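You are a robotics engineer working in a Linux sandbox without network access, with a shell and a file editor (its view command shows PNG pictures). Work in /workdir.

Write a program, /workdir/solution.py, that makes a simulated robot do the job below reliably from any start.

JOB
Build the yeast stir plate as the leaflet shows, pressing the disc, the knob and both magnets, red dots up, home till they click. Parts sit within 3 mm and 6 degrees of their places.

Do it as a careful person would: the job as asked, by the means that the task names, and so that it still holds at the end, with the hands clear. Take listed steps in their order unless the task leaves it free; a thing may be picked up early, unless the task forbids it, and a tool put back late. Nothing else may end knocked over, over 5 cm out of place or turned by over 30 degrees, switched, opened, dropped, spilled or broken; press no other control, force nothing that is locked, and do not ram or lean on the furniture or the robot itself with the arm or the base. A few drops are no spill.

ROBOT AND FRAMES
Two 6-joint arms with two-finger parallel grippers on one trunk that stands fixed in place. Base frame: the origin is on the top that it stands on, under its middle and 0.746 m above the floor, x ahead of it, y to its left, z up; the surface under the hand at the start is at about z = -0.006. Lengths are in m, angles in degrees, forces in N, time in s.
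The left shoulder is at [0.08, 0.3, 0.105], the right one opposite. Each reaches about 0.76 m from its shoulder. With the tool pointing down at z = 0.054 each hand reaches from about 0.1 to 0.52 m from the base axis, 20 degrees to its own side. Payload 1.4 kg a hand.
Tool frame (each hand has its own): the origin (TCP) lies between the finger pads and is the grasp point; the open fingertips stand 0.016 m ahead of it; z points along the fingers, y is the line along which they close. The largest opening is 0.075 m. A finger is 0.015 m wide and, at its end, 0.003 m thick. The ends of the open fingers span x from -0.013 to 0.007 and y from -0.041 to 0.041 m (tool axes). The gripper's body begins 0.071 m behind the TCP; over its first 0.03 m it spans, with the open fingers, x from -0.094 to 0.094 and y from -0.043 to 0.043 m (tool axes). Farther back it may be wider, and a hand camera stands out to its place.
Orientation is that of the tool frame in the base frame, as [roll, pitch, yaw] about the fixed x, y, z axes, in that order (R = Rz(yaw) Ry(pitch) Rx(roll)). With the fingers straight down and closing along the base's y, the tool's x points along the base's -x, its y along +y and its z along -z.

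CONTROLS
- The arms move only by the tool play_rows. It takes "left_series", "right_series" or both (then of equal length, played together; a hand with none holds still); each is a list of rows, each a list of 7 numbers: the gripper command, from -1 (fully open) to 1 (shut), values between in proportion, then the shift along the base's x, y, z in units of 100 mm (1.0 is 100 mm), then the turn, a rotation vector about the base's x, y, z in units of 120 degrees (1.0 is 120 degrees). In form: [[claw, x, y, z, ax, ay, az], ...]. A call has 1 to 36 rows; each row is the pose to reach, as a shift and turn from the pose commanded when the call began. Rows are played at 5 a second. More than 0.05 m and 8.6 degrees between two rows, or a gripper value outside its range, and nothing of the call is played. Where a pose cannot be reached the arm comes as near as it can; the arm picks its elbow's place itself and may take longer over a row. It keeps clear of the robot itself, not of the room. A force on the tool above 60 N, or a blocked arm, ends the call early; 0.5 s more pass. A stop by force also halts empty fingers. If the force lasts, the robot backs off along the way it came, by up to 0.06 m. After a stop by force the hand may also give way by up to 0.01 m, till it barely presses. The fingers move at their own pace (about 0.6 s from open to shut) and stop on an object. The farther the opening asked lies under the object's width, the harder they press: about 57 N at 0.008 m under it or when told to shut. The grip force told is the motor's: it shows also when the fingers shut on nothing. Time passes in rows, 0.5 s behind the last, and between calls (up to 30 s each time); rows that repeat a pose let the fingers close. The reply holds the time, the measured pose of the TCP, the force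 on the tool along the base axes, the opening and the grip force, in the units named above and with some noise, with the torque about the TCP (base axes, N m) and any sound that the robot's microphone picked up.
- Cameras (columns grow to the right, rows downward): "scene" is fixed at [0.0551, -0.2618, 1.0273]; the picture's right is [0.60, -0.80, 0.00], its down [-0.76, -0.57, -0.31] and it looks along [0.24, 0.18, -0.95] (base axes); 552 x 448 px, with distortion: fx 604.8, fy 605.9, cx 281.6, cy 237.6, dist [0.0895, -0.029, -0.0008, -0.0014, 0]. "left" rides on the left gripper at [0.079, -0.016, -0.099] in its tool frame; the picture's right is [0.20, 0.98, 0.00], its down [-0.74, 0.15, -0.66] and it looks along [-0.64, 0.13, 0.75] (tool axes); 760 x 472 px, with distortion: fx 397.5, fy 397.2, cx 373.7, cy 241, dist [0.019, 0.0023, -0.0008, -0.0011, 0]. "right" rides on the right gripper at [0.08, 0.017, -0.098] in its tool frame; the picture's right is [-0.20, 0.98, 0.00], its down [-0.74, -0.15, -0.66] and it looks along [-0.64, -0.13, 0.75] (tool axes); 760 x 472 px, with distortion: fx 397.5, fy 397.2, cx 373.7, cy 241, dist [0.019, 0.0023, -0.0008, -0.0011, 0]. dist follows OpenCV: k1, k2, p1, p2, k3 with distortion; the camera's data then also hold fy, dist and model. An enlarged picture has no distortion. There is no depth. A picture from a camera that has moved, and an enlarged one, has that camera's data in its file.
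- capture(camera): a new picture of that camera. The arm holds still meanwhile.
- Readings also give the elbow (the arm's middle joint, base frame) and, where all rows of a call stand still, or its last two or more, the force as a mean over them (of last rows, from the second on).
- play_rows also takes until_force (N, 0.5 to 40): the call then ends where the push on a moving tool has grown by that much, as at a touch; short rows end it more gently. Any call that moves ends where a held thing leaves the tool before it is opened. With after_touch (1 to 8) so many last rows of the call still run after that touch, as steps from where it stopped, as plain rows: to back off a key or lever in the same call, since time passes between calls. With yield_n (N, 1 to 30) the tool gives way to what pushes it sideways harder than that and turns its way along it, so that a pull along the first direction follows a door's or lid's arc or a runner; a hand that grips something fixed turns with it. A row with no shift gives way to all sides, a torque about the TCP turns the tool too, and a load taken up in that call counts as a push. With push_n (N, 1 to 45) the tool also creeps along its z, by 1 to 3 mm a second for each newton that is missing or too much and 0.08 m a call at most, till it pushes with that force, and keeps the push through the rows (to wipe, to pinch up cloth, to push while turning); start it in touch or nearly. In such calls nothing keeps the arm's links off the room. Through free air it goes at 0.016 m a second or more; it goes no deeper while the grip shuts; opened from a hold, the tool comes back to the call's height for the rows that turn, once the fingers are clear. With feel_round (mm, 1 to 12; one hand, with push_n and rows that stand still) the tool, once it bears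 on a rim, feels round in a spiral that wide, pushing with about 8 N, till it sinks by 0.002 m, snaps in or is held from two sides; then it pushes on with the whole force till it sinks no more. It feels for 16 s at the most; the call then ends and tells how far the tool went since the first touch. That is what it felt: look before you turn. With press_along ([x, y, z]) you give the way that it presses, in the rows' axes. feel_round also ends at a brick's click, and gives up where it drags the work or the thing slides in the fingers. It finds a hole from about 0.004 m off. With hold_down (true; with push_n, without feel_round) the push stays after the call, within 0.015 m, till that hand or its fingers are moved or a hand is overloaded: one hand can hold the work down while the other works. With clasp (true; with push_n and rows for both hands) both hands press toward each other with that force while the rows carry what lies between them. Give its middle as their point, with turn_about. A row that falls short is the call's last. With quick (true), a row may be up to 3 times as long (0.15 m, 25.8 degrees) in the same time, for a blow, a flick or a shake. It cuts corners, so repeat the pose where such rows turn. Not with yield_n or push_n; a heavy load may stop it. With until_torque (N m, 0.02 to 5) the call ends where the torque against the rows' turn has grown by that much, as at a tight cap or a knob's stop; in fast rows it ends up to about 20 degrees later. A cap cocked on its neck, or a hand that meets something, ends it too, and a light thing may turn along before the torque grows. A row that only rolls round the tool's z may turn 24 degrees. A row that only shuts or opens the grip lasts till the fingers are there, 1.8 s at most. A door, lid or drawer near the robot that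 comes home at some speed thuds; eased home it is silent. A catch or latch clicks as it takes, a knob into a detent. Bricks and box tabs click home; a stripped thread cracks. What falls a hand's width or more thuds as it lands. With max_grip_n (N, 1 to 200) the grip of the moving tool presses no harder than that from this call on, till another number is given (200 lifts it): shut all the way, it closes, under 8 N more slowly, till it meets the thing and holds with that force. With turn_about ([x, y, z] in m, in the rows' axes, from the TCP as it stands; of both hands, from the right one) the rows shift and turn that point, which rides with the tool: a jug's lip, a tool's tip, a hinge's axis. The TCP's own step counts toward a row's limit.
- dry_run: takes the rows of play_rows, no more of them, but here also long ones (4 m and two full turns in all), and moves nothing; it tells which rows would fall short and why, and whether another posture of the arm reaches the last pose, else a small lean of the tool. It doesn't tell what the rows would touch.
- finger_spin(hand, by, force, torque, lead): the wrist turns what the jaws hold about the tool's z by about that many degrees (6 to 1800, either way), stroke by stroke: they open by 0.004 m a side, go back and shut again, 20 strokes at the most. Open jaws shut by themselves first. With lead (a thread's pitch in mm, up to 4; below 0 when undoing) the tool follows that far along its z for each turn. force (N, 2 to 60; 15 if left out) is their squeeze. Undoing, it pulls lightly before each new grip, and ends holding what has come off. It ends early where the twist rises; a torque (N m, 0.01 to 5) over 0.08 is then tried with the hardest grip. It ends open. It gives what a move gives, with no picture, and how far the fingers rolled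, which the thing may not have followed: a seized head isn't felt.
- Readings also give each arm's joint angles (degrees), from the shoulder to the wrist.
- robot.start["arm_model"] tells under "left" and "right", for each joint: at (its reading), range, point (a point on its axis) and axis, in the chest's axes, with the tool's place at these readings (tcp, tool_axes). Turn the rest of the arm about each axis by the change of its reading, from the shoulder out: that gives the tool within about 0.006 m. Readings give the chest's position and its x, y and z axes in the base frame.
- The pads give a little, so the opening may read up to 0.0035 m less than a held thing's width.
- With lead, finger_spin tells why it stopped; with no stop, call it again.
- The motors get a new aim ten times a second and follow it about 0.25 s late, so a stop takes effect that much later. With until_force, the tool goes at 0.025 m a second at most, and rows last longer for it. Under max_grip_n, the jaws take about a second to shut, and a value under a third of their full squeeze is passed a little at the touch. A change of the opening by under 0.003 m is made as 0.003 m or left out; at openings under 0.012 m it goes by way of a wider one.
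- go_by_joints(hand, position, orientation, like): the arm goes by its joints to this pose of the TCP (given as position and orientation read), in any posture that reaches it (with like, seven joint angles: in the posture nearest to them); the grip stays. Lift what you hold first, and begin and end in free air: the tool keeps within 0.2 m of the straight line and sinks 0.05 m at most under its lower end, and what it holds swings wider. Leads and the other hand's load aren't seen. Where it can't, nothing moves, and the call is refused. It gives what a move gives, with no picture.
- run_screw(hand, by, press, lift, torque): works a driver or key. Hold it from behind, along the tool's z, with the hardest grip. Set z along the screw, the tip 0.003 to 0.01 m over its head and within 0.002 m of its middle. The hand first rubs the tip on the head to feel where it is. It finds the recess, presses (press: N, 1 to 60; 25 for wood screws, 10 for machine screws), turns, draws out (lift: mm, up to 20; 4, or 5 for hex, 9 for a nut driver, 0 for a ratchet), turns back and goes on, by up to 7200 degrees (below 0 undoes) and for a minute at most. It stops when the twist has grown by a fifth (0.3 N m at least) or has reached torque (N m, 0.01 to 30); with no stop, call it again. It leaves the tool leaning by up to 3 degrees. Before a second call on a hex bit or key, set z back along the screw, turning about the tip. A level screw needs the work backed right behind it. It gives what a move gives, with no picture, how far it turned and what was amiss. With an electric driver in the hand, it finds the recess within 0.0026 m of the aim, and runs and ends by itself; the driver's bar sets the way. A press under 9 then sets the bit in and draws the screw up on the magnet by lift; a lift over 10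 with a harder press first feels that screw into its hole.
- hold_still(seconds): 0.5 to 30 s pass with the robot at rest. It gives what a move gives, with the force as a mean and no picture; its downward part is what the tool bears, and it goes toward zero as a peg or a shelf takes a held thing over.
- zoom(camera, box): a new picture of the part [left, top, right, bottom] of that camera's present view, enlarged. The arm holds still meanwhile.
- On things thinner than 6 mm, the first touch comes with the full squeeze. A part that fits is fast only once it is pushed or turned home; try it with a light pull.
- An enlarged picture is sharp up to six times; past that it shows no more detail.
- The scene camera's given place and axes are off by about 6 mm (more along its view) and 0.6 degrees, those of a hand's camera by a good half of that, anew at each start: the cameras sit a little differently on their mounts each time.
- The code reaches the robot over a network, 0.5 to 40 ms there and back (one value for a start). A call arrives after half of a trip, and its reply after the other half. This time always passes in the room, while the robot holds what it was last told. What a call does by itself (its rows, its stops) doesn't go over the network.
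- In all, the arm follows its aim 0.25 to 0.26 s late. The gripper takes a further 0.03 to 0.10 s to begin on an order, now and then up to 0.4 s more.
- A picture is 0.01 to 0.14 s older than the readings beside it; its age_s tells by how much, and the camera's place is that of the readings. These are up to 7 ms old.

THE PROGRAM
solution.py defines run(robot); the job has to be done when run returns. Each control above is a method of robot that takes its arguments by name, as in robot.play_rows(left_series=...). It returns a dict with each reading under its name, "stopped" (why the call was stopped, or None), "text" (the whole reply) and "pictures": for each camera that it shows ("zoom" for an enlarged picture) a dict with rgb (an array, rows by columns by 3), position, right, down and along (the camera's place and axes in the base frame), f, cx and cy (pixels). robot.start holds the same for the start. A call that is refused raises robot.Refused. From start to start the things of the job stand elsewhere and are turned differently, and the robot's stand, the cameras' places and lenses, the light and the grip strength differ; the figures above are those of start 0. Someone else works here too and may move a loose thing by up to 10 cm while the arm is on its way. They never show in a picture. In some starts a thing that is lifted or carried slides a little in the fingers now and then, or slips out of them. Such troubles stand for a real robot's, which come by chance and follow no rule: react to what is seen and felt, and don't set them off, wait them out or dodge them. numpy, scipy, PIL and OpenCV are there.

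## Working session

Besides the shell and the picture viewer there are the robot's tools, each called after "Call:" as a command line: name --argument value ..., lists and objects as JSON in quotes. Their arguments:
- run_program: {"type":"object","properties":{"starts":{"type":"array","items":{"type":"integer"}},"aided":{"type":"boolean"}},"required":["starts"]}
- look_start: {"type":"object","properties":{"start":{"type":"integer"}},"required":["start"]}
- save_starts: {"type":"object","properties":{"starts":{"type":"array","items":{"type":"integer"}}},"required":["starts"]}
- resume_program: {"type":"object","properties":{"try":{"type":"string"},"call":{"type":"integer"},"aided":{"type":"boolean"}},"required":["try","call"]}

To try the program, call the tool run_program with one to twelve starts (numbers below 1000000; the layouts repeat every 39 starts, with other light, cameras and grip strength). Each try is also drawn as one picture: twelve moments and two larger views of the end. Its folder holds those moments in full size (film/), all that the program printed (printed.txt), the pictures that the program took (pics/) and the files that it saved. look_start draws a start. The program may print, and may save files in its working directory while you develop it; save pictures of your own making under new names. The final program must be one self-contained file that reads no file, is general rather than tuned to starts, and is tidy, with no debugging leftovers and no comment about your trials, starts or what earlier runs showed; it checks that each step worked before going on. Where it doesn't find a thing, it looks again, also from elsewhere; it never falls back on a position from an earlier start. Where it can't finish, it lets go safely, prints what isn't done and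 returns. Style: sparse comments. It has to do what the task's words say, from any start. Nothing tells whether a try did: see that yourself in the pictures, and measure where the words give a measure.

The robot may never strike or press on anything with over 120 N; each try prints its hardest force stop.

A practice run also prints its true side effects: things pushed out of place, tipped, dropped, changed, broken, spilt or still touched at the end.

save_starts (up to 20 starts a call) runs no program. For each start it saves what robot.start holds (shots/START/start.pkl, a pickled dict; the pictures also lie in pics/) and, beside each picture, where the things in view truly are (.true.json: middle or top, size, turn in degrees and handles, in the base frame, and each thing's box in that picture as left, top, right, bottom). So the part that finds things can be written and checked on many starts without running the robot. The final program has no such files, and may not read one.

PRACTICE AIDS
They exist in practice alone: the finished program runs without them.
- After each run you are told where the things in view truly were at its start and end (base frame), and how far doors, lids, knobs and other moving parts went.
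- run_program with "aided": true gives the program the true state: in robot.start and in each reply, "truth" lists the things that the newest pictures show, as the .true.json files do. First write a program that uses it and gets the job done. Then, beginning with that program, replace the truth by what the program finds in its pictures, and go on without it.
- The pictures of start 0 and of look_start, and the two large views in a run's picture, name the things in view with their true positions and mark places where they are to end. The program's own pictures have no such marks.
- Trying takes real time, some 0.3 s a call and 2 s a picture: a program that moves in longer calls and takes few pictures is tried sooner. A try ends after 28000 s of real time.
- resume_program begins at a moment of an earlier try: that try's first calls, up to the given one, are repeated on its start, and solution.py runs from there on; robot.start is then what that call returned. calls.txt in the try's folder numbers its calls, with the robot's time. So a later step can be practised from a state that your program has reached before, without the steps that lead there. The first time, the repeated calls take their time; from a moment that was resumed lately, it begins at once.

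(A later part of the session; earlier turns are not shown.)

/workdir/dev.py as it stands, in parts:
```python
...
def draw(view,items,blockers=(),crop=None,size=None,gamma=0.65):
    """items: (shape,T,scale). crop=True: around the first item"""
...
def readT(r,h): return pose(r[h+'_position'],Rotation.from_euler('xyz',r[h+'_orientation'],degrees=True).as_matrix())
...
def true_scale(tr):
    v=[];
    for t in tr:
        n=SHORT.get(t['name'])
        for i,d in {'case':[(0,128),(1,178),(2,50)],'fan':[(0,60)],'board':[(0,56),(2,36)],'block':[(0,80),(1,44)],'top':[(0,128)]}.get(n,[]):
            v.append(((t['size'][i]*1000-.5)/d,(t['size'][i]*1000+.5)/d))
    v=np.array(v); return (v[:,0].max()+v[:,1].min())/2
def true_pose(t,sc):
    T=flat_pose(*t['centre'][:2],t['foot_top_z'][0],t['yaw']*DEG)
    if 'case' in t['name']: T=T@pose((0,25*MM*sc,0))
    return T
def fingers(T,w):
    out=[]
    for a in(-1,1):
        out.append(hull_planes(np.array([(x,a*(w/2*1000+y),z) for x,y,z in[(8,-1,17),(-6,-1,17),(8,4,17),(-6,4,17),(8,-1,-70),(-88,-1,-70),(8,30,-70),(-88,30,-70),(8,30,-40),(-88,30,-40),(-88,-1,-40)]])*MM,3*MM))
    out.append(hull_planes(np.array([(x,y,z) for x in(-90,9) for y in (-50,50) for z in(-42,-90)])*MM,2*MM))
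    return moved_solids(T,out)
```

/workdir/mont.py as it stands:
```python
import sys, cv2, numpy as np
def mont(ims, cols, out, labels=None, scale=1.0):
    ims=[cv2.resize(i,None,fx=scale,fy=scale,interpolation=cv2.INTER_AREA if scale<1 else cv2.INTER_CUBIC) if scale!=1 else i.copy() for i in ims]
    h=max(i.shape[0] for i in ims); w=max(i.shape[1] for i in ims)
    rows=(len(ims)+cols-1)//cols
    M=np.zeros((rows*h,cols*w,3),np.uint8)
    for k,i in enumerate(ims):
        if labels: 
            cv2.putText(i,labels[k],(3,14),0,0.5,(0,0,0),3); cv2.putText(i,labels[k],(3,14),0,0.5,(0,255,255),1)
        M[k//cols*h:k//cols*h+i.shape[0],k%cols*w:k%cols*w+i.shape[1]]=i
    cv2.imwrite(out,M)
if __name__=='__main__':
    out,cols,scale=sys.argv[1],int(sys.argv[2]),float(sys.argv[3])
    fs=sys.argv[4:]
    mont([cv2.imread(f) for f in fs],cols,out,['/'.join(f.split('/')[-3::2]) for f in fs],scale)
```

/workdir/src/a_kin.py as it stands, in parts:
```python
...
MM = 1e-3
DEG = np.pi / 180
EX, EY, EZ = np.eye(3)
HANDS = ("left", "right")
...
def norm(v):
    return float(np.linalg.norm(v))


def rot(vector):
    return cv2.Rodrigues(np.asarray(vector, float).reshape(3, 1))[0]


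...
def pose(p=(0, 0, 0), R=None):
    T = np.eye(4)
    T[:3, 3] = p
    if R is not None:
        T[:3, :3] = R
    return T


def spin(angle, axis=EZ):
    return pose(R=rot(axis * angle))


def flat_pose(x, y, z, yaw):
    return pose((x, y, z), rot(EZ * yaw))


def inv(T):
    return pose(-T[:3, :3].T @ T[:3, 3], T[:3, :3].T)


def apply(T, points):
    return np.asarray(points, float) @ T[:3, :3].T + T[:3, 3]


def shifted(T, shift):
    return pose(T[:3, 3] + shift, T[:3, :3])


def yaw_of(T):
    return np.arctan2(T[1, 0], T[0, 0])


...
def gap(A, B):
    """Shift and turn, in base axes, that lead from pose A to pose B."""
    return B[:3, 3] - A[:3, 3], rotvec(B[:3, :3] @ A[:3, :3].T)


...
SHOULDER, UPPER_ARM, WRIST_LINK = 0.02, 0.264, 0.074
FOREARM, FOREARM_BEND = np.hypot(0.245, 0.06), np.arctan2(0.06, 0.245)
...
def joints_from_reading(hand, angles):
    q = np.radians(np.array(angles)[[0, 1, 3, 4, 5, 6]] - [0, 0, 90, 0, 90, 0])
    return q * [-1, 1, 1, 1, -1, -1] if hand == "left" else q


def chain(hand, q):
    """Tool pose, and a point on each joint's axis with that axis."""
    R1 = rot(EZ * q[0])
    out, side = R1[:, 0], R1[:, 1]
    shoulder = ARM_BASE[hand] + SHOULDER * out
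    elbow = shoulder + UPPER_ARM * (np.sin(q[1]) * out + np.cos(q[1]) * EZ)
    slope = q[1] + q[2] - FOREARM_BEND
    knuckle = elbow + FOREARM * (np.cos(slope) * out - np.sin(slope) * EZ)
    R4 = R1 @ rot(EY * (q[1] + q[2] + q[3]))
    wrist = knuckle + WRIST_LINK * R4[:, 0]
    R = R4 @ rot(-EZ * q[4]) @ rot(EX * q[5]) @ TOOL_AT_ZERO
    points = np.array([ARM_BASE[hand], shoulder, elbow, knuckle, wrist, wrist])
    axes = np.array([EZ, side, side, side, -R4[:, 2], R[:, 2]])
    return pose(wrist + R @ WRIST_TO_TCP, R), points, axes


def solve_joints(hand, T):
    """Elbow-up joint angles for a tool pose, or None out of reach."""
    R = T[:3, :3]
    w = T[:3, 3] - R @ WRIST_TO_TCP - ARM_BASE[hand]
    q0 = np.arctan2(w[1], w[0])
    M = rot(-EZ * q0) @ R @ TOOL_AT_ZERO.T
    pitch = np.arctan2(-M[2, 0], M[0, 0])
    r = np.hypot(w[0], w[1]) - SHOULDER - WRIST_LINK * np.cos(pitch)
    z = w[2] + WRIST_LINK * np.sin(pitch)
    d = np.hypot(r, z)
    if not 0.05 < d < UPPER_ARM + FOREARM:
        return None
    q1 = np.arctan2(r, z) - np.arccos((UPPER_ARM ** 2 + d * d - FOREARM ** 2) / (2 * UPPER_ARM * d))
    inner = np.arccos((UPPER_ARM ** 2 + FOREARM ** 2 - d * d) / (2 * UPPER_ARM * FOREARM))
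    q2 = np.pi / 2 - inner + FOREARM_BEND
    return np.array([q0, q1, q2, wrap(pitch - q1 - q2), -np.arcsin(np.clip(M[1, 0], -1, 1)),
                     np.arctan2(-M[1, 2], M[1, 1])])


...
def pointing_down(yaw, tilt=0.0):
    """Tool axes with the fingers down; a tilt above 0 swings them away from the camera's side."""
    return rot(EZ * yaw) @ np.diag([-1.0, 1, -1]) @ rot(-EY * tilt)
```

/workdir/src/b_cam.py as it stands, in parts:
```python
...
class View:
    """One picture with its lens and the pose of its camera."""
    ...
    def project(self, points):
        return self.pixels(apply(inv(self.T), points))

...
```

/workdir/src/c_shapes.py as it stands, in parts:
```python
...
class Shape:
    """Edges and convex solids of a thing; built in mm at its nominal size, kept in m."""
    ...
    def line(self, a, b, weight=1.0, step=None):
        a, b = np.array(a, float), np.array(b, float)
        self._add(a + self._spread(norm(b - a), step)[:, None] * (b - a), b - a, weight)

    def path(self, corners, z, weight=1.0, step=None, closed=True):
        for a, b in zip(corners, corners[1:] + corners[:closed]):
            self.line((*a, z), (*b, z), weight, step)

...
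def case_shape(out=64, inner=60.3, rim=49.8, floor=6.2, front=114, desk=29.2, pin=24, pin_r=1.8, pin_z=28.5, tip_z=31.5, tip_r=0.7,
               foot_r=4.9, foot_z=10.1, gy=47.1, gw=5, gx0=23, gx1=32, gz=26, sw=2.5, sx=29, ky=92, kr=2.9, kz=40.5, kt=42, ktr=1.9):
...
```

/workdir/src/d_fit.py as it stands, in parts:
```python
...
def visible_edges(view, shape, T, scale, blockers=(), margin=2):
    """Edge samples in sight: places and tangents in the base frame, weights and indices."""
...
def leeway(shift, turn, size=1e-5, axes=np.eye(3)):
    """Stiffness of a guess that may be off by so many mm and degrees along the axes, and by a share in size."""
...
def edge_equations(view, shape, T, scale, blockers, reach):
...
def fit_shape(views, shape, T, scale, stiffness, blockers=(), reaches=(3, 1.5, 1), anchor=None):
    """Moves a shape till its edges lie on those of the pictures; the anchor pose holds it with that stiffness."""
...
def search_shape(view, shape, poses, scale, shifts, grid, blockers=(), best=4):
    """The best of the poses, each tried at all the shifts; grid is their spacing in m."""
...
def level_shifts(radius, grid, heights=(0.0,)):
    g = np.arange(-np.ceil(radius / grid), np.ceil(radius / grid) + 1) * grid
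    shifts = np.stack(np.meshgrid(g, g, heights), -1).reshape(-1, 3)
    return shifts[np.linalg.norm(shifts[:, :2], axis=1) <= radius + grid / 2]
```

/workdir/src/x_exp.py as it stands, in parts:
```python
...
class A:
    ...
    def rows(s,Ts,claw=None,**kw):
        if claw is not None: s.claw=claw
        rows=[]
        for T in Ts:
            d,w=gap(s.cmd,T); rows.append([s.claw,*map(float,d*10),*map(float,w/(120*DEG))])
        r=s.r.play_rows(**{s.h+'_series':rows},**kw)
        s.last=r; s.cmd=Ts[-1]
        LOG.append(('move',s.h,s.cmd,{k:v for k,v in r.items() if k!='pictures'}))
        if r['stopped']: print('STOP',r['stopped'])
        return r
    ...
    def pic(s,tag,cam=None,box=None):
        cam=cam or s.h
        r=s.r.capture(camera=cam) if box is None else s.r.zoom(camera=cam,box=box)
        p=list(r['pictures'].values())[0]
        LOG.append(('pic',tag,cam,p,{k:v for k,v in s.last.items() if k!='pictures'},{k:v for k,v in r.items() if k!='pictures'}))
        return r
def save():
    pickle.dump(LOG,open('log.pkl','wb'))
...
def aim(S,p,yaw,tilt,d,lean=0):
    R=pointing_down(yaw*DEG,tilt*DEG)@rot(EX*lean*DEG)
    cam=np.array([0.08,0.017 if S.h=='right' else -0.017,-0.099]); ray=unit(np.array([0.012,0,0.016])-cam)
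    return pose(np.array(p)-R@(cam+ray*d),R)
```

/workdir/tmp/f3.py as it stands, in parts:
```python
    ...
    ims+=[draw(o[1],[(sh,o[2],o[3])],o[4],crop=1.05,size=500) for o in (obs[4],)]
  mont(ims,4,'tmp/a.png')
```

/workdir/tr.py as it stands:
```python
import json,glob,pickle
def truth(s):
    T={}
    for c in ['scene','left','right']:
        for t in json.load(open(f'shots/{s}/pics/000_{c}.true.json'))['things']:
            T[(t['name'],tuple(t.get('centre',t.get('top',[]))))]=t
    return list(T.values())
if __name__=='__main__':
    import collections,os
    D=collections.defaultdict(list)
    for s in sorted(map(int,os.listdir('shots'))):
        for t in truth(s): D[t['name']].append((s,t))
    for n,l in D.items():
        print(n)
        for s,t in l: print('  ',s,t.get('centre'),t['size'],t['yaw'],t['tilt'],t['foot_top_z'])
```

```bash
cd /workdir; cat > tmp/f4.py <<'E'
sys=__import__('sys');sys.path.insert(0,'.')
from dev import *
from tr import truth
OBS=[];D=[]
for st in (2,7):
    L=pickle.load(open(glob.glob(f'runs/*_start{st}/log.pkl')[-1],'rb')); tr=truth(st); sc=true_scale(tr); sh=case_shape()
    for e in L:
        if e[0]!='pic': continue
        t=[t for t in e[5]['truth'] if 'case' in t['name']]
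        if not t: continue
        V=View(e[3]);T=true_pose(t[0],sc);Tt=readT(e[4],e[2]);B=fingers(Tt,0.075)
        if e[1]=='z':
            g=fit_shape([V],sh,f.T,sc,leeway(2,1),B)
            if g.count>60 and g.score>0.5: OBS.append(('case',e[3],g.T,sc,B))
            continue
        c=search_shape(V,sh,[T@spin(a*DEG) for a in(-3,0,3)],sc,level_shifts(0.024,0.003,(-0.01,-0.005,0,0.005,0.01)),0.003,B,best=5)
        f=max((fit_shape([V],sh,Tc,sc,leeway(10,4),B,reaches=(6,4,2.5,1.5,1)) for Tc in c),key=lambda f:f.score)
        D.append(dict(st=st,h=e[2],q=joints_from_reading(e[2],e[4][e[2]+'_joint angles']),Tt=Tt,Tc=V.T,obj=T,fit=f.T,score=f.score,info=f.information,F=e[4][e[2]+'_force']))
pickle.dump(D,open('tmp/cal.pkl','wb'));pickle.dump(OBS,open('tmp/obs_z.pkl','wb'))
print(np.array([d['score'] for d in D]))
E
python3 tmp/f4.py; cat > tmp/f5.py <<'E'
sys=__import__('sys');sys.path.insert(0,'.')
from dev import *
DD=pickle.load(open('tmp/cal.pkl','rb'))
def grav(h,q):
    T,P,Ax=chain(h,q)
    ms=[(1.3,(P[1]+P[2])/2,1),(0.9,(P[2]+P[3])/2,2),(0.45,(P[3]+P[4])/2,3),(0.9,P[4]+0.06*Ax[5],5)]
    return np.array([sum(np.cross(p-P[j],-9.8*m*EZ)@Ax[j] for m,p,k in ms if k>=j) for j in range(6)])
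for st in (2,7):
  for h in HANDS:
    D=[d for d in DD if d['st']==st and d['h']==h and d['score']>0.6]
    M=[inv(d['Tt'])@d['Tc'] for d in D]; print(st,h,len(D),'mount',M[0][:3,3]*1000,np.std([m[:3,3] for m in M],0)*1000,{tuple(d['obj'][:2,3].round(3)) for d in D})
    for d in D: d['q']=solve_joints(h,d['Tt']); d['g']=grav(h,d['q'])
    def res(x,flex,raw=False):
        r=[]
        for d in D:
            Tt=chain(h,d['q']+x[:6]*DEG+flex*x[12:18]*DEG*d['g'])[0]
            C=inv(d['Tt'])@d['Tc']; C=pose(C[:3,3]+x[6:9]*MM,rot(x[9:12]*DEG)@C[:3,:3])
            O=inv(d['Tc'])@d['fit']; O[:3,3]*=1+x[22]/100
            Tm=d['obj']@flat_pose(*(x[18:21]*MM),x[21]*DEG)@inv(O)@inv(C)
            a,b=gap(Tt,Tm); R1=rot(EZ*d['q'][0]); r.append(np.r_[a@R1*1000,b@R1/DEG])
        r=np.array(r)
        if raw: return r
        return np.r_[(r/[1,1,1,.3,.3,.3]).ravel(),x/np.r_[[3]*6,[3]*3,[.4]*3,[.5]*6,.4,.4,.4,.4,.2]]
    for flex in (0,1):
        x=optimize.least_squares(res,np.zeros(23),args=(flex,),loss='soft_l1').x
        r=res(x,flex,1); print('  ',x[:6],x[6:9],x[9:12],x[12:18],'rms',r.std(0))
    if h=='right' and st==2: print(np.c_[r,[d['F'] for d in D]][:26])
E
python3 tmp/f5.py
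```

```text
[0.78 0.75 0.8  0.84 0.66 0.74 0.74 0.75 0.76 0.74 0.74 0.73 0.81 0.69 0.68 0.78 0.74 0.68 0.68 0.7  0.69 0.67 0.69 0.67 0.72 0.67 0.67 0.69 0.79 0.75 0.73 0.74 0.76
 0.75 0.75 0.74 0.8  0.76 0.74 0.77 0.83 0.72 0.73 0.31 0.76 0.4  0.53 0.53 0.53 0.64 0.61 0.68 0.65 0.76 0.75 0.68 0.65 0.29 0.28 0.29 0.38 0.37 0.43 0.46 0.8  0.71
 0.62 0.75 0.72 0.39 0.4  0.39 0.4  0.37 0.4  0.4  0.57 0.77 0.54 0.41 0.74 0.7  0.82 0.72 0.76 0.73 0.73 0.73 0.71 0.73 0.72 0.74 0.7  0.73 0.7  0.73 0.77 0.71 0.71
 0.71 0.71 0.71 0.71 0.71 0.78 0.83 0.8  0.65 0.66 0.73 0.72 0.77 0.73 0.72 0.77 0.75 0.78 0.59 0.72 0.67 0.73 0.7  0.76 0.76 0.79 0.52 0.48 0.49 0.48 0.54 0.5  0.53
 0.73 0.64 0.76 0.79 0.69 0.73 0.71 0.73 0.73 0.72 0.73 0.72 0.77 0.73 0.78 0.7  0.73 0.67 0.68 0.68 0.68 0.68 0.67 0.69 0.73 0.74 0.72 0.73]
2 left 18 mount [  79.3   -17.67 -100.58] [0.16 0.17 0.14] {(np.float64(0.212), np.float64(-0.053))}
   [ 1.66  0.57  1.02  2.39 -1.5  -4.41] [ 0.53  0.56 -0.03] [-0.56  0.26 -0.07] [ 0. -0.  0.  0. -0. -0.] rms [0.75 0.82 1.01 0.3  0.32 0.18]
   [ 1.66  0.65 -1.59  2.76 -1.51 -4.35] [0.62 0.6  1.5 ] [-0.53  0.19 -0.07] [0.   0.   0.47 0.24 0.41 0.  ] rms [0.71 0.76 0.92 0.29 0.3  0.17]
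2 right 40 mount [ 79.57  16.9  -98.44] [0.15 0.19 0.16] {(np.float64(0.212), np.float64(-0.053))}
   [-0.36  0.22  0.53 -0.52 -1.75 -0.23] [ 0.64 -0.54 -2.01] [0.45 0.2  0.02] [ 0.  0. -0.  0. -0. -0.] rms [0.45 0.51 0.82 0.15 0.18 0.21]
   [-0.26 -0.6   3.31 -0.45 -1.72 -0.16] [ 0.86 -0.5  -0.84] [0.48 0.15 0.02] [ 0.    0.06 -0.54  1.02  0.93  0.  ] rms [0.4  0.48 0.57 0.12 0.15 0.21]
[[ 0.38  0.03 -0.59  0.   -0.34 -0.25 -0.1   1.4  -0.8 ]
 [ 0.15  0.64  0.14 -0.04  0.12  0.11  1.1   1.    0.7 ]
 [ 0.02 -0.42 -0.18  0.11  0.29 -0.02  0.3  -1.4  -0.7 ]
 [-0.24 -0.22 -1.22 -0.23  0.01 -0.31 -0.3  -1.   -0.3 ]
 [-0.54  0.75  0.27  0.17  0.27  0.03  1.4   1.6   0.2 ]
 [-0.14  0.23  0.19 -0.02 -0.01  0.21 -0.5   0.2  -1.7 ]
 [ 0.16  0.23  0.12 -0.04  0.01  0.2  -0.6  -0.4  -0.6 ]
 [-0.08 -0.81  0.43  0.01  0.01 -0.03  0.9   0.4  -0.2 ]
 [ 0.43 -0.2   0.29 -0.02 -0.    0.04 -1.7  -1.4  -3.2 ]
 [ 0.37  0.37  0.22 -0.03  0.03  0.24  0.    2.1   0.4 ]
 [-0.09 -0.56  0.13 -0.03  0.04  0.03 -0.8  -0.3  -0.7 ]
 [ 0.1  -0.63  0.41 -0.03  0.04  0.08  0.2   0.2   1.1 ]
 [-0.26  0.09  0.77 -0.19 -0.22 -0.3  -0.2   0.2  -0.2 ]
 [-0.95  0.51 -0.57 -0.42 -0.5  -0.36  0.3  -1.   -0.2 ]
 [-0.67  0.45 -0.49  0.02  0.18 -0.31 -0.2   1.6   1.  ]
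 [ 0.23  0.84 -1.27 -0.01 -0.07  0.23 -0.3   0.7   0.2 ]
 [-0.16 -0.14  1.66 -0.31 -0.05 -0.15 -0.9  -0.1  -1.1 ]
 [ 0.19 -0.54  0.13 -0.02 -0.02  0.2   1.6   0.5   1.2 ]
 [ 0.19  0.1   0.14 -0.06 -0.04  0.37 -0.9  -1.1   0.  ]
 [ 0.32 -0.74  0.02 -0.09  0.    0.18  1.7   0.9   2.2 ]
 [-0.03 -0.26 -0.19 -0.09  0.02  0.26 -0.5  -0.6   0.3 ]
 [ 0.27  0.33  0.07 -0.11 -0.05  0.39  0.6   0.5   0.2 ]
 [ 0.4  -0.19 -0.11 -0.12 -0.02  0.3  -0.8  -0.4  -1.6 ]
 [ 0.3   0.24  0.31 -0.12 -0.05  0.33  0.3   0.5  -0.7 ]
 [ 0.07  0.41 -0.87  0.13  0.05 -0.01 -0.6  -2.   -0.8 ]
 [ 0.33  0.32  0.86 -0.06 -0.25  0.06 -1.4   0.3  -0.7 ]]
7 left 33 mount [  79.52  -17.66 -100.39] [0.14 0.18 0.14] {(np.float64(0.262), np.float64(0.041))}
   [ 1.08 -0.63  1.99 -2.15  4.71  2.53] [-4.45  3.43 -0.56] [-0.22  0.02 -0.03] [-0.  0. -0. -0.  0.  0.] rms [0.7  1.74 1.28 0.37 0.16 0.31]
   [ 1.04 -1.33  1.59 -1.89  4.7   2.7 ] [-3.95  3.49  0.86] [-0.16 -0.05 -0.03] [0.   0.1  0.05 0.55 0.41 0.  ] rms [0.72 1.86 1.11 0.37 0.16 0.31]
7 right 39 mount [ 79.44  17.02 -98.27] [0.14 0.14 0.15] {(np.float64(0.262), np.float64(0.041))}
   [-1.78  0.66  0.54  2.62  2.24  3.88] [-0.85 -1.32 -4.07] [-0.01  0.3   0.08] [-0. -0. -0. -0. -0. -0.] rms [0.57 0.82 0.77 0.18 0.13 0.17]
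   [-1.53  1.18 -2.89  3.08  2.22  3.79] [-0.85 -1.4  -2.33] [-0.06  0.28  0.09] [ 0.    0.    0.51  0.09 -0.19 -0.  ] rms [0.67 0.84 0.85 0.2  0.16 0.16]
```

```bash
cd /workdir; cat >> src/c_shapes.py <<'E'


def finger_shape(half=37.5, fx=7, fx2=7.5, tz=16, bx=-5, sx=-45, sz=-22, sy=2, fy=2, o0=2.5, o1=8, o1z=-3, o2=19, o2z=-28, i0=0):
    s = Shape(1.5)
    for a in (-1, 1):
        def at(x, y, z):
            return x, a * (half + y), z
        s.line(at(fx - 2, i0, tz), at(bx + 1, i0, tz), 2)
        s.line(at(bx - 1, i0, tz - 1), at(sx, sy, sz), 1, 2.5)
        s.line(at(fx, o0, tz - 2), at(fx, o1, o1z), 2)
        s.line(at(fx, o1 + 1, o1z - 2), at(fx2, o2, o2z), 1, 2.5)
        s.line(at(fx - 0.6, 0.6, tz - 0.6), at(fx - 0.6, 1.8, tz - 0.6), 4, 0.4)
        s.corners = np.vstack([s.corners, np.array([at(fx, 0, tz), at(sx, sy, sz), at(fx, o2, o2z)]) * MM])
    return s
E
cat > tmp/f6.py <<'E'
sys=__import__('sys');sys.path.insert(0,'.');sys.path.insert(0,'tmp')
from f3 import *
L=pickle.load(open('runs/004_start8/log.pkl','rb'))
ims=[]
for e in [e for e in L if e[0]=='pic' and e[1]=='g'][1::2][:4]:
    V=View(e[3]);T=readT(e[4],'left');sh=finger_shape(e[4]['left_grip_width']*500)
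    g=np.arange(-60*5,60*5)/5;A,B=np.meshgrid(g,g)
    side=abs(V.T[:3,2]@T[:3,1])>0.5
    P=np.dstack([A-30,0*A+np.sign(-V.T[:3,2]@T[:3,1])*e[4]['left_grip_width']*500,B-25]) if side else np.dstack([0*A,A,B-25])
    uv=V.project(apply(T,P*MM)+[-0.005,0.004,-0.004]).astype(np.float32)
    im=cv2.remap(V.rgb[...,::-1],uv,None,cv2.INTER_CUBIC); im=(255*(im/255.)**0.55).astype(np.uint8)
    im[::50,::5]=(0,255,255);im[::5,::50]=(0,255,255);ims.append(im);print(e[4]['left_grip_width'])
obs=[]
for s in range(20):
    d=pickle.load(open(f'shots/{s}/start.pkl','rb'))
    for h in HANDS:
        V=View(d['pictures'][h]);T=readT(d,h);sh=finger_shape()
        sft=level_shifts(0.01,0.001,(-0.006,-0.003,0,0.003,0.006))@V.T[:3,:3].T
        c=search_shape(V,sh,[T],1,sft,0.001)
        f=max((fit_shape([V],sh,Tc,1,leeway(3,0.35),anchor=T) for Tc in c),key=lambda f:f.score)
        obs.append(['finger',V,f.T,1,[],T])
import f3
par={k:float(v.default) for k,v in inspect.signature(finger_shape).parameters.items()}
keys=['sx','sy','o0','o1','o2','bx','fx','i0','tz']
for reach in (2,2,1.5,1.5,1,1,1,0.8,0.8,0.8,0.8,0.8):
    sh=finger_shape(**par); alt=[finger_shape(**{**par,k:par[k]+1e-4}) for k in keys]
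    H=np.eye(len(keys))*1.;g=np.zeros(len(keys));out=[]
    for o in obs:
        _,V,T,sc,B,T0=o;K0=leeway(3.3,0.35)
        f=fit_shape([V],sh,T,1,K0,reaches=(reach,),anchor=T0);o[2]=T=f.T
        J,off,st,w,noise,rp=edge_equations(V,sh,T,1,B,reach); idx=visible_edges(V,sh,T,1,B)[3]
        Jp=np.stack([(((a.samples-sh.samples)[idx,:3]/1e-4)@T[:3,:3].T*J[:,:3]).sum(1) for a in alt],1)
        sig=np.maximum(0.35*rp,noise); b=st*np.exp(-.5*(off/sig[:,None])**2); tot=b.sum(1); aim=(b*off).sum(1)/(tot+1e-9); tr=w*tot/(tot+.25)/sig**2/4
        A=np.c_[J[:,:6],Jp]; HH=A.T@(A*tr[:,None]); gg=A.T@(tr*aim); gg[:6]-=K0[:6,:6]@np.concatenate(gap(T0,T))
        K=np.linalg.inv(HH[:6,:6]+K0[:6,:6])
        H+=HH[6:,6:]-HH[6:,:6]@K@HH[:6,6:]; g+=gg[6:]-HH[6:,:6]@K@gg[:6]
        out.append(np.r_[gap(T0,T)[0]@T0[:3,:3]*1000,gap(T0,T)[1]@T0[:3,:3]/DEG,f.score])
    for k,x in zip(keys,np.linalg.solve(H,g)): par[k]+=x
out=np.array(out);print({k:round(float(v),2) for k,v in par.items()});print(out[::2].mean(0),out[1::2].mean(0),out.std(0),out[:,6]);print(out[[4,5,14,15]])
ims=ims[2:]+[draw(o[1],[(sh,o[2],1)],crop=1.0,size=600) for o in obs[2:3]]
mont(ims,3,'tmp/a.png')
E
python3 tmp/f6.py
```

```text
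0.0749
0.0749
0.0
0.0
{'half': 37.5, 'fx': 5.05, 'fx2': 7.5, 'tz': 19.12, 'bx': -8.17, 'sx': -41.92, 'sz': -22.0, 'sy': 2.09, 'fy': 2.0, 'o0': 3.78, 'o1': 7.36, 'o1z': -3.0, 'o2': 21.03, 'o2z': -28.0, 'i0': 1.1}
[-0.08 -0.95 -1.54 -0.07 -0.01 -0.01  0.77] [-0.26 -0.34  0.95  0.21  0.   -0.03  0.77] [2.29 1.94 3.12 0.18 0.07 0.12 0.04] [0.74 0.74 0.77 0.79 0.77 0.79 0.8  0.76 0.79 0.76 0.76 0.78 0.71 0.71 0.79 0.78 0.77 0.8  0.75 0.72 0.82 0.86 0.74 0.7  0.8  0.77 0.78 0.76 0.72 0.77 0.75 0.84 0.78
 0.73 0.77 0.79 0.65 0.73 0.84 0.8 ]
[[-0.81 -1.48 -3.72  0.16 -0.03 -0.1   0.77]
 [-1.5   0.92 -1.36 -0.09 -0.17  0.26  0.79]
 [ 3.33 -3.28 -5.35 -0.05 -0.12 -0.01  0.79]
 [ 0.47  0.94  1.28  0.05 -0.07  0.1   0.78]]
```

View /workdir/tmp/a.png

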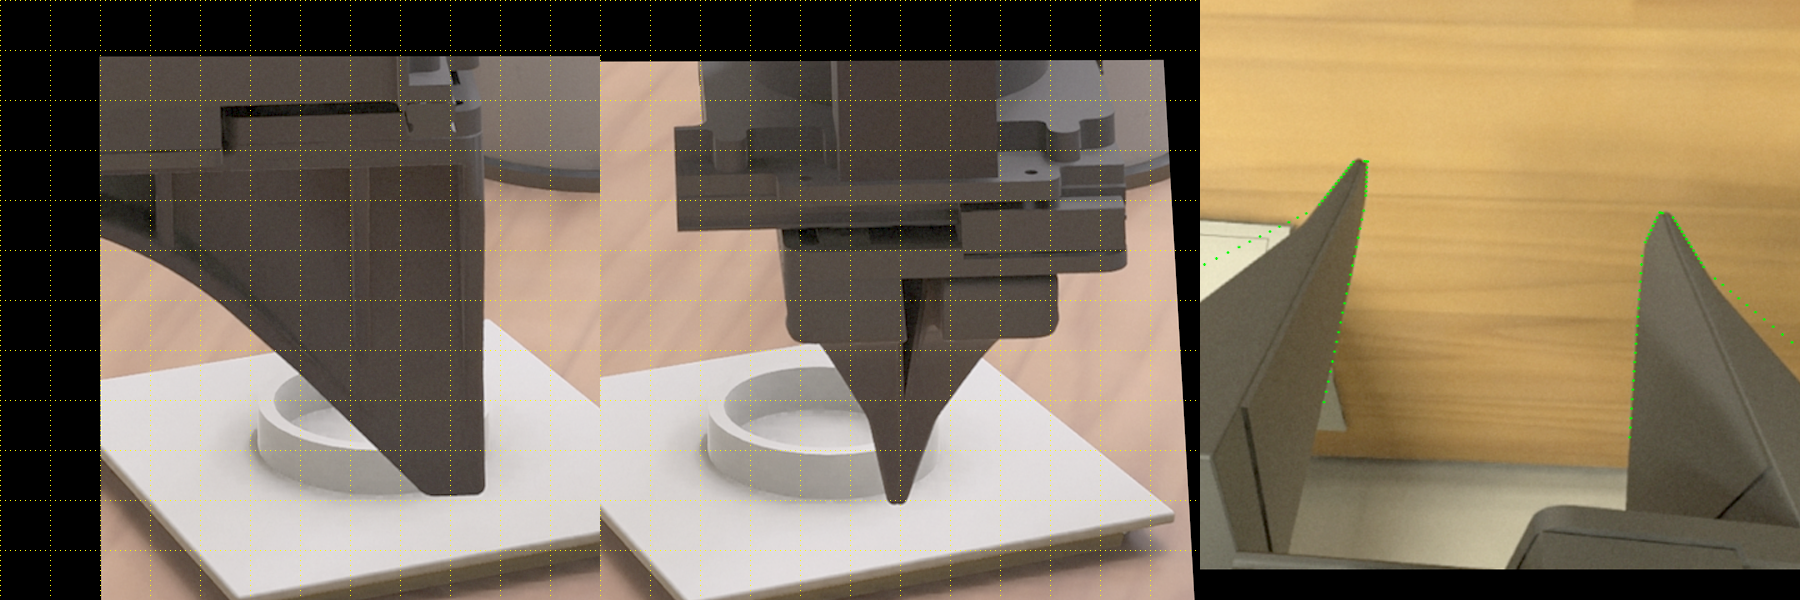

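```bash
cd /workdir; sed -i 's/fx=7, fx2=7.5, tz=16, bx=-5, sx=-45, sz=-22, sy=2, fy=2, o0=2.5, o1=8, o1z=-3, o2=19, o2z=-28, i0=0/fx=5.3, fx2=7, tz=18.8, bx=-8, sx=-42, sz=-22, sy=2, fy=2, o0=3.7, o1=7.3, o1z=-3, o2=16.5, o2z=-28, i0=1, o3=8/; s/at(fx, o1 + 1, o1z - 2)/at(fx, o3, o1z - 2)/; s/at(fx - 0.6, 0.6, tz - 0.6), at(fx - 0.6, 1.8, tz - 0.6)/at(fx - 0.6, i0 + 0.6, tz - 0.6), at(fx - 0.6, i0 + 1.8, tz - 0.6)/' src/c_shapes.py; sed -i "s/'i0','tz'\]/'i0','tz','o3']/" tmp/f6.py; python3 tmp/f6.py | tail -8
cat > src/e_world.py <<'E'


# ------------------------------------------------- calibration of the room

def cross_matrix(v):
    return np.array([[0, -v[2], v[1]], [v[2], 0, -v[0]], [-v[1], v[0], 0]])


class World:
    """Least squares over all sightings: size of the kit, table height, errors of cameras and joints, places."""

    SCENE = slice(2, 8)
    JOINTS = {"left": slice(8, 14), "right": slice(26, 32)}
    SAG = {"left": slice(14, 20), "right": slice(32, 38)}
    MOUNT = {"left": slice(20, 26), "right": slice(38, 44)}
    PLAY = np.radians([0.12, 0.1, 0.1, 0.2, 0.2, 0.2])

    def __init__(self, start):
        arm = [*np.radians([1.5, 1.5, 1.5, 3, 3, 3]), *np.radians([0.1, 2, 2, 5, 5, 0.1]),
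               *[3 * MM] * 3, *[0.35 * DEG] * 3]
        self.doubt = np.array([0.06, 7 * MM, *[8 * MM] * 3, *[0.6 * DEG] * 3, *arm, *arm])
        self.usual = np.zeros(len(self.doubt))
        self.usual[:2] = 1, -0.005
        self.x = self.usual.copy()
        self.sightings = []
        self.given_mount = {h: inv(read_pose(start, h)) @ View(start["pictures"][h]).T for h in HANDS}

    @property
    def scale(self):
        return self.x[0]

    @property
    def table(self):
        return self.x[1]

    def mount(self, hand):
        given, error = self.given_mount[hand], self.x[self.MOUNT[hand]]
        return pose(given[:3, 3] + error[:3], rot(error[3:]) @ given[:3, :3])

    @staticmethod
    def levers(hand, q):
        _, points, axes = chain(hand, q)
        return (np.cross(EZ, points[5] + 0.05 * axes[5] - points) * axes).sum(1)

    def joint_error(self, hand, q):
        return self.x[self.JOINTS[hand]] + self.x[self.SAG[hand]] * self.levers(hand, q)

    def true_joints(self, hand, read):
        q = solve_joints(hand, read, stretch=True)
        return q + self.joint_error(hand, q)

    def camera(self, source, given):
        if source == "scene":
            error = self.x[self.SCENE]
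            return pose(given[:3, 3] + error[:3], rot(error[3:]) @ given[:3, :3])
        q = self.true_joints(source, given @ inv(self.given_mount[source]))
        return chain(source, q)[0] @ self.mount(source)

    def view(self, source, picture):
        view = View(picture)
        view.source, view.given = source, view.T
        view.T = self.camera(source, view.given)
        return view

    def new_spot(self, x, y, yaw):
        self.x, self.usual = np.append(self.x, [x, y, yaw]), np.append(self.usual, [x, y, yaw])
        self.doubt = np.append(self.doubt, [1, 1, 1])
        return slice(len(self.x) - 3, len(self.x))

    def resting(self, x, y, yaw, rest):
        """Pose of a thing on the table; rest tells how it lies there, at its nominal size."""
        return flat_pose(x, y, self.table, yaw) @ pose(rest[:3, 3] * self.scale, rest[:3, :3])

    def note(self, view, fit, spot=None, rest=None, depth_doubt=0.004):
        """Adds a sighting of a thing on its spot or, with no spot, of the camera's own fingers."""
        spread = np.linalg.inv((fit.information + leeway(100, 60))[:6, :6])
        ray = fit.T[:3, 3] - view.T[:3, 3]
        spread += np.diag([(0.3 * MM) ** 2] * 3 + [(0.2 * DEG) ** 2] * 3)
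        spread[:3, :3] += np.outer(ray, ray) * depth_doubt ** 2
        seen = inv(view.T) @ fit.T
        seen[:3, 3] /= fit.scale
        self.sightings.append((view.source, view.given, seen, spread, spot, rest))

    def equations(self, source, given, seen, spread, spot, rest):
        J = np.zeros((6, len(self.x)))
        camera = self.camera(source, given)
        T = camera @ pose(seen[:3, 3] * (self.scale if spot else 1), seen[:3, :3])
        ray = T[:3, 3] - camera[:3, 3]
        swing = np.block([[np.eye(3), -cross_matrix(ray)], [np.zeros((3, 3)), np.eye(3)]])
        if source == "scene":
            J[:, self.SCENE] = swing
        else:
            q = self.true_joints(source, given @ inv(self.given_mount[source]))
            tool, points, axes = chain(source, q)
            J[:, self.MOUNT[source]] = swing @ np.kron(np.eye(2), tool[:3, :3])
            if not spot:
                return J, np.concatenate(gap(tool, T)), spread
            joints = np.vstack([np.cross(axes, T[:3, 3] - points).T, axes.T])
            J[:, self.JOINTS[source]] = joints
            J[:, self.SAG[source]] = joints * self.levers(source, q)
            spread = spread + (joints * self.PLAY ** 2) @ joints.T
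        model = self.resting(*self.x[spot], rest)
        offset = model[:3, 3] - [*self.x[spot][:2], self.table]
        J[:3, 0], J[2, 1] = ray - offset, -1
        J[:, spot] = -np.column_stack([[*EX, 0, 0, 0], [*EY, 0, 0, 0], [*np.cross(EZ, offset), *EZ]])
        return J, np.concatenate(gap(model, T)), spread

    def solve(self, rounds=3):
        """Returns how badly the sightings disagree, as a sum of squares that levels off for outliers."""
        for k in range(rounds):
            H, g = np.diag(self.doubt ** -2.0), (self.usual - self.x) / self.doubt ** 2
            strain = g @ (self.usual - self.x)
            for sighting in self.sightings:
                J, misfit, spread = self.equations(*sighting)
                weight = np.linalg.inv(spread)
                squares = misfit @ weight @ misfit
                strain += 25 * np.log1p(squares / 25)
                if k or sighting is not self.sightings[-1]:
                    weight /= 1 + squares / 25
                H += J.T @ weight @ J
                g -= J.T @ weight @ misfit
            self.x = self.x + np.linalg.solve(H, g)
        return strain
E
python3 - <<'E'
s=open('src/a_kin.py').read()
s=s.replace('def solve_joints(hand, T):','def solve_joints(hand, T, stretch=False):').replace("    d = np.hypot(r, z)\n","    d = min(np.hypot(r, z), UPPER_ARM + FOREARM - 1e-6 * stretch)\n")
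s=s.replace('''def chain(hand, q):''','''def read_pose(reply, hand):
    return pose(reply[hand + "_position"],
                Rotation.from_euler("xyz", reply[hand + "_orientation"], degrees=True).as_matrix())


def chain(hand, q):''')
open('src/a_kin.py','w').write(s)
E
sed -n '/^def fingers/,$p' dev.py >> src/x_exp.py
cat > tmp/e5.py <<'E'
np.set_printoptions(precision=2,suppress=True,linewidth=170)
def run(robot):
    out=open('out.txt','w')
    def P(*a): print(*a,file=out,flush=True)
    def extra(r): return [l[:300] for l in r['text'].split('\n') if not l.startswith(('left_','right_','chest','clock','right joints'))]
    R=A(robot,'right');W=World(robot.start);h='right'
    t=robot.start['truth'][0];sh=case_shape()
    T=flat_pose(*t['centre'][:2],t['foot_top_z'][0],t['yaw']*DEG)@pose((0,.025,0))
    V=W.view(h,robot.start['pictures'][h]);Tt=R.T();fs=finger_shape()
    c=search_shape(V,fs,[Tt],1,level_shifts(0.01,0.001,(-0.006,-0.003,0,0.003,0.006))@V.T[:3,:3].T,0.001)
    f=max((fit_shape([V],fs,Tc,1,leeway(3,0.35),anchor=Tt) for Tc in c),key=lambda f:f.score);W.note(V,f);W.solve()
    spot=W.new_spot(*T[:2,3],yaw_of(T));I=np.eye(4)
    def tool(): return chain(h,W.true_joints(h,R.T()))[0]
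    def cmd(T):
        q=solve_joints(h,T);return chain(h,q-W.joint_error(h,q))[0]
    def look(wide=False):
        V=W.view(h,R.pic('c')['pictures'][h]);B=fingers(V.T@inv(W.mount(h)),R.last['right_grip_width']);T=W.resting(*W.x[spot],I)
        c=search_shape(V,sh,[T@spin(a*DEG) for a in(-3,0,3)],W.scale,level_shifts(0.03,0.003,(-0.01,-0.005,0,0.005,0.01)),0.003,B,best=5) if wide else [T]
        return V,max((fit_shape([V],sh,Tc,W.scale,leeway(10,4),B,reaches=(6,4,2.5,1.5,1)) for Tc in c),key=lambda f:f.score)
    for yaw,tl in ((-70,0),(30,-10),(120,10),(30,20)):
        Tg=aim(R,t['centre'],yaw,tl,0.24);Tg[2,3]=max(Tg[2,3],0.09)
        R.go(Tg,hold=2);V,f=look(True);W.note(V,f,spot,I);P(f.score,W.solve(),W.x[:2]*1000,W.x[26:32]/DEG,W.x[38:41]*1000,(W.x[spot][:2]-T[:2,3])*1000)
    T=W.resting(*W.x[spot],I)
    for yaw,tl,p in ((90,0,(-30,-95,30)),(90,20,(-30,-95,30)),(90,40,(-30,-95,30)),(0,0,(-30,-95,30)),(0,-15,(30,-100,30)),(0,-28,(30,-100,30)),(180,0,(0,-150,0))):
        G=T@pose(np.array(p)*MM,pointing_down(yaw*DEG,tl*DEG))@pose((0,0,-0.018))
        if not R.go(cmd(shifted(G,EZ*0.06)),claw=0.7): continue
        R.line(cmd(shifted(G,EZ*0.008)),hold=2)
        V,f=look();Tt=inv(f.T)@V.T@inv(W.mount(h));P('free',f.score,apply(Tt,(0,0,.018))*1000,apply(inv(T)@tool(),(0,0,.018))*1000,R.last['right_force'])
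        for dz in (0.002,-0.002,-0.006,-0.012):
            r=R.line(cmd(shifted(G,EZ*dz)),step=0.002,hold=2)
            V,f=look();Tt=inv(f.T)@V.T@inv(W.mount(h));P(yaw,tl,dz,round(f.score,2),apply(Tt,(0,0,.018))*1000,apply(inv(T)@tool(),(0,0,.018))*1000,r['right_force'],extra(r))
        R.line(cmd(shifted(G,EZ*0.06)))
    rng=np.random.default_rng(0);T0=pose((0.3,-0.2,0.09),pointing_down(0.3));R.go(T0)
    for gain in (1,1,0.6,0.6,1,0.6):
        G=shifted(T0,rng.normal(0,0.01,3));R.line(G);e=[]
        for k in range(9):
            d,w=gap(R.T(),G);e.append(d*1000);R.rows([pose(R.cmd[:3,3]+gain*d,rot(gain*w)@R.cmd[:3,:3])])
        P(gain,np.linalg.norm(np.array(e)[:,:2],axis=1),np.array(e)[:,2])
    G=T@pose(np.array((62,-20,52))*MM,pointing_down(90*DEG))
    R.go(cmd(shifted(G,EZ*.04)),claw=0.3);R.line(cmd(G));r=R.rows([R.cmd]*5,claw=1);P(r['right_grip_width'],r['right_grip_force'],r['right_force'])
    r=R.line(cmd(shifted(G,EZ*.01)),hold=3);P(r['right_force']);R.pic('lift')
    G2=T@flat_pose(0,0.075,0,-0.7)@inv(T)@G
    R.line(cmd(shifted(G2,EZ*.01)));R.pic('lift');R.line(cmd(G2));R.rows([R.cmd]*3,claw=0.3);R.line(cmd(shifted(G2,EZ*.05)))
    save()
E
cat src/[a-e]_*.py src/x_exp.py tmp/e5.py > solution.py
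```

```text
0.0
{'half': 37.5, 'fx': 6.7, 'fx2': 7.0, 'tz': 16.59, 'bx': -6.38, 'sx': -37.88, 'sz': -22.0, 'sy': 1.18, 'fy': 2.0, 'o0': 2.81, 'o1': 5.95, 'o1z': -3.0, 'o2': 13.76, 'o2z': -28.0, 'i0': 0.35, 'o3': 5.34}
[-0.12 -1.27 -1.33 -0.07  0.01 -0.03  0.93] [-0.28 -0.03  1.17  0.2   0.03 -0.02  0.92] [2.24 1.97 3.08 0.19 0.12 0.14 0.03] [0.96 0.88 0.95 0.92 0.96 0.95 0.9  0.94 0.88 0.95 0.93 0.92 0.92 0.84 0.95 0.93 0.94 0.91 0.9  0.91 0.93 0.95 0.96 0.9  0.95 0.95 0.9  0.95 0.93 0.91 0.96 0.95 0.9
 0.94 0.95 0.95 0.85 0.9  0.96 0.93]
[[-0.82 -1.8  -3.45  0.18 -0.14 -0.14  0.96]
 [-1.49  1.17 -1.17 -0.19 -0.13  0.22  0.95]
 [ 3.22 -3.53 -5.14  0.04  0.02 -0.01  0.95]
 [ 0.43  1.26  1.56  0.1  -0.09  0.19  0.93]]
```

Call:
run_program --starts '[1]' --aided true

```text
start 1: the program ran to its end; ended at 146 s after 163 calls; force stops 0; side effects: none; picture: runs/007_start1/film.png
truly, at the start (base frame, m): stir plate case middle [0.284, -0.153, 0.017], turned -71.0 degrees; speed board middle [0.296, 0.041, 0.016], turned -96.0 degrees; fan middle [0.184, 0.002, 0.004], turned -22.0 degrees; stir plate top middle [0.434, -0.43, 0.002], turned 99.0 degrees; magnet disc middle [0.408, 0.11, -0.002], turned 103.0 degrees; magnet middle [0.429, -0.246, -0.002], turned 72.0 degrees; magnet middle [0.316, 0.168, -0.002], turned -145.0 degrees; speed knob middle [0.32, -0.362, 0.002], turned 84.0 degrees; slotted block middle [0.296, 0.041, 0.0], turned -96.0 degrees; leaflet middle [0.633, -0.005, 0.128], turned -82.0 degrees; dried wort tub middle [0.605, 0.632, 0.072], turned -84.0 degrees
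truly, at the end (base frame, m): stir plate case middle [0.284, -0.153, 0.017], turned -71.0 degrees; speed board middle [0.296, 0.041, 0.016], turned -96.0 degrees; fan middle [0.184, 0.002, 0.004], turned -22.0 degrees; stir plate top middle [0.434, -0.43, 0.002], turned 99.0 degrees; magnet disc middle [0.408, 0.11, -0.002], turned 103.0 degrees; magnet middle [0.429, -0.246, -0.002], turned 72.0 degrees; magnet middle [0.316, 0.168, -0.002], turned -145.0 degrees; speed knob middle [0.32, -0.362, 0.002], turned 84.0 degrees; slotted block middle [0.296, 0.041, 0.0], turned -96.0 degrees; leaflet middle [0.633, -0.005, 0.128], turned -82.0 degrees; dried wort tub middle [0.605, 0.632, 0.072], turned -84.0 degrees
```

```bash
cd /workdir; cut -c1-260 $(ls -d runs/*_start1|tail -1)/out.txt
```

```text
0.8203136596192031 3.6992272002500237 [994.58  -5.32] [ 0.   -0.41 -0.41 -1.37 -0.86  0.  ] [-4.5   1.81  1.59] [9.15 1.91]
0.7937340922093827 6.536944136008485 [1012.99   -6.91] [ 0.01 -0.67 -0.64 -1.09 -0.79 -0.51] [-4.5   2.04  1.71] [8.7  0.07]
0.7669643062050017 8.674687448939235 [1002.72   -6.41] [-0.01 -0.4  -0.64 -1.51 -0.87 -0.61] [-4.49  2.08  1.74] [9.17 1.73]
0.7223684307296471 9.754388577475078 [1001.83   -6.26] [-0.01 -0.42 -0.73 -1.5  -0.88 -0.27] [-4.51  2.06  1.72] [9.53 1.93]
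free 0.8252530145964224 [-27.72 -95.9   38.99] [-28.31 -94.35  39.5 ] [0.8, 0.9, 0.1]
90 0 0.002 0.79 [-27.93 -96.87  29.13] [-28.21 -94.7   32.27] [0.1, 0.2, 0.7] []
90 0 -0.002 0.74 [-28.17 -96.26  27.4 ] [-29.16 -93.9   29.68] [0.3, -0.1, 3.0] []
90 0 -0.006 0.77 [-28.19 -96.12  27.13] [-29.38 -93.84  29.59] [0.9, 0.1, 5.0] []
90 0 -0.012 0.75 [-28.08 -96.7   28.24] [-29.48 -93.8   29.39] [2.1, 0.2, 10.3] []
free 0.7647201215107444 [-29.51 -98.03  36.19] [-29.53 -94.71  37.88] [-0.5, 1.1, 1.6]
90 20 0.002 0.77 [-28.9  -99.37  31.93] [-29.9  -95.17  32.75] [0.0, 1.0, 0.2] []
90 20 -0.002 0.79 [-28.95 -99.51  31.67] [-29.84 -94.96  31.95] [-0.3, 0.7, 4.8] []
90 20 -0.006 0.8 [-29.06 -99.12  31.3 ] [-30.35 -95.13  31.85] [-0.5, 0.0, 8.3] []
90 20 -0.012 0.78 [-28.96 -99.4   31.54] [-30.72 -94.84  31.63] [-2.3, -1.0, 15.3] []
free 0.7762049625496031 [-28.91 -98.05  41.  ] [-29.08 -94.65  42.35] [-1.7, 0.0, 2.2]
90 40 0.002 0.76 [-28.9  -98.07  40.68] [-29.38 -94.89  42.01] [0.3, 1.0, 0.3] ["right hand out of reach, approached as far as the arm can: row 2 (row 2: the arm would meet the robot's body; short by 0.004 m and 0.0 degrees)"]
90 40 -0.002 0.76 [-28.87 -98.12  40.7 ] [-29.38 -94.89  42.01] [-0.6, 1.0, 0.7] ["right hand out of reach, approached as far as the arm can: row 2 (row 2: the arm would meet the robot's body; short by 0.004 m and 0.0 degrees)"]
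90 40 -0.006 0.77 [-28.87 -98.12  40.7 ] [-29.38 -94.89  42.01] [0.3, 0.2, 1.7] ["right hand out of reach, approached as far as the arm can: row 2 (row 2: the arm would meet the robot's body; short by 0.004 m and 0.0 degrees)"]
90 40 -0.012 0.77 [-28.85 -98.18  40.73] [-29.38 -94.89  42.01] [0.1, 0.6, 1.1] ["right hand out of reach, approached as far as the arm can: row 2 (row 2: the arm would meet the robot's body; short by 0.004 m and 0.0 degrees)"]
free 0.7894577527863376 [-29.09 -97.01  61.99] [-29.22 -95.2   62.07] [0.0, -0.2, 1.0]
0 0 0.002 0.77 [-28.77 -98.35  54.69] [-28.98 -96.16  55.02] [1.3, 0.0, 0.5] []
0 0 -0.002 0.77 [-28.54 -97.74  50.81] [-28.59 -95.55  51.02] [0.1, 1.0, 0.2] []
0 0 -0.006 0.64 [-29.87 -95.08  50.25] [-29.03 -94.77  46.42] [-0.5, 0.2, 0.5] []
0 0 -0.012 0.63 [-29.74 -96.04  44.93] [-28.81 -95.53  40.67] [-0.6, 0.0, 0.5] []
free 0.8303762126444555 [  32.82 -101.83   60.8 ] [  31.77 -100.98   60.47] [-0.4, 0.1, 1.1]
0 -15 0.002 0.83 [  32.43 -102.33   54.77] [  31.11 -101.27   54.76] [0.0, -0.9, 0.1] []
0 -15 -0.002 0.64 [  30.12 -100.64   55.39] [  31.29 -101.06   50.32] [-0.6, 0.3, 1.0] []
0 -15 -0.006 0.83 [  32.5  -101.97   46.17] [  31.28 -100.73   46.22] [-0.6, 0.2, 1.6] []
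0 -15 -0.012 0.84 [  32.69 -101.32   40.88] [  31.74 -100.03   40.9 ] [0.1, -0.2, 1.1] []
free 0.8799974962959026 [  32.33 -100.73   60.66] [  30.74 -100.26   60.39] [0.9, 0.4, -0.1]
0 -28 0.002 0.87 [  31.98 -101.22   55.35] [  31.02 -100.46   55.45] [-1.2, 0.2, 0.8] []
0 -28 -0.002 0.9 [  31.99 -101.28   50.86] [  31.23 -100.51   50.83] [0.4, 0.5, 1.3] []
0 -28 -0.006 0.9 [  31.89 -101.38   46.61] [  31.13 -100.53   46.48] [0.0, 0.4, 0.8] []
0 -28 -0.012 0.88 [  31.74 -101.73   40.59] [  30.77 -100.93   40.25] [0.3, -0.5, 0.7] []
free 0.7290009735427347 [   1.32 -151.93   29.82] [   0.52 -149.72   30.77] [0.4, 0.1, 1.2]
180 0 0.002 0.74 [   1.47 -152.43   23.88] [   0.02 -150.61   25.01] [0.5, -1.0, 1.0] []
180 0 -0.002 0.73 [   2.01 -153.02   19.53] [   0.57 -150.96   20.28] [0.1, 0.2, -0.9] []
180 0 -0.006 0.72 [   2.06 -152.94   15.22] [   0.89 -150.78   16.36] [-0.2, -0.2, 0.2] []
180 0 -0.012 0.7 [   2.3  -153.11    9.49] [   0.84 -150.89   10.64] [-0.2, 0.7, 0.5] []
1 [2.22 1.57 0.16 0.09 0.09 1.68 0.27 1.74 0.54] [-21.7  -1.5   0.6   0.7   0.3   0.2  -0.8  -0.4   0.5]
1 [1.31 2.16 0.92 0.75 0.74 0.64 0.89 0.57 0.69] [-19.58  -3.38   0.32   0.92   0.02  -0.18   0.02   0.02   0.82]
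0.6 [2.45 1.16 0.58 0.43 0.97 0.81 0.57 0.28 0.65] [-20.94 -10.04  -4.34  -2.04  -0.34   1.16   0.76  -0.24  -0.04]
0.6 [1.29 1.99 0.23 0.22 0.06 0.24 0.37 0.37 0.61] [-20.69  -9.69  -3.29  -2.09  -0.39  -0.19  -0.09  -0.09   0.11]
1 [1.21 0.64 0.98 0.83 0.69 0.45 0.1  0.4  0.4 ] [-20.86  -2.46   2.04   1.24  -0.16  -0.66  -0.66  -0.46   0.44]
0.6 [1.6  0.69 0.81 0.39 0.29 0.6  0.46 0.42 0.45] [-21.06  -9.96  -3.76  -1.56  -0.76   0.14   0.34   0.64   0.74]
0.0 45.0 [0.1, -1.0, 0.3]
[-0.5, -0.7, -0.7]
```

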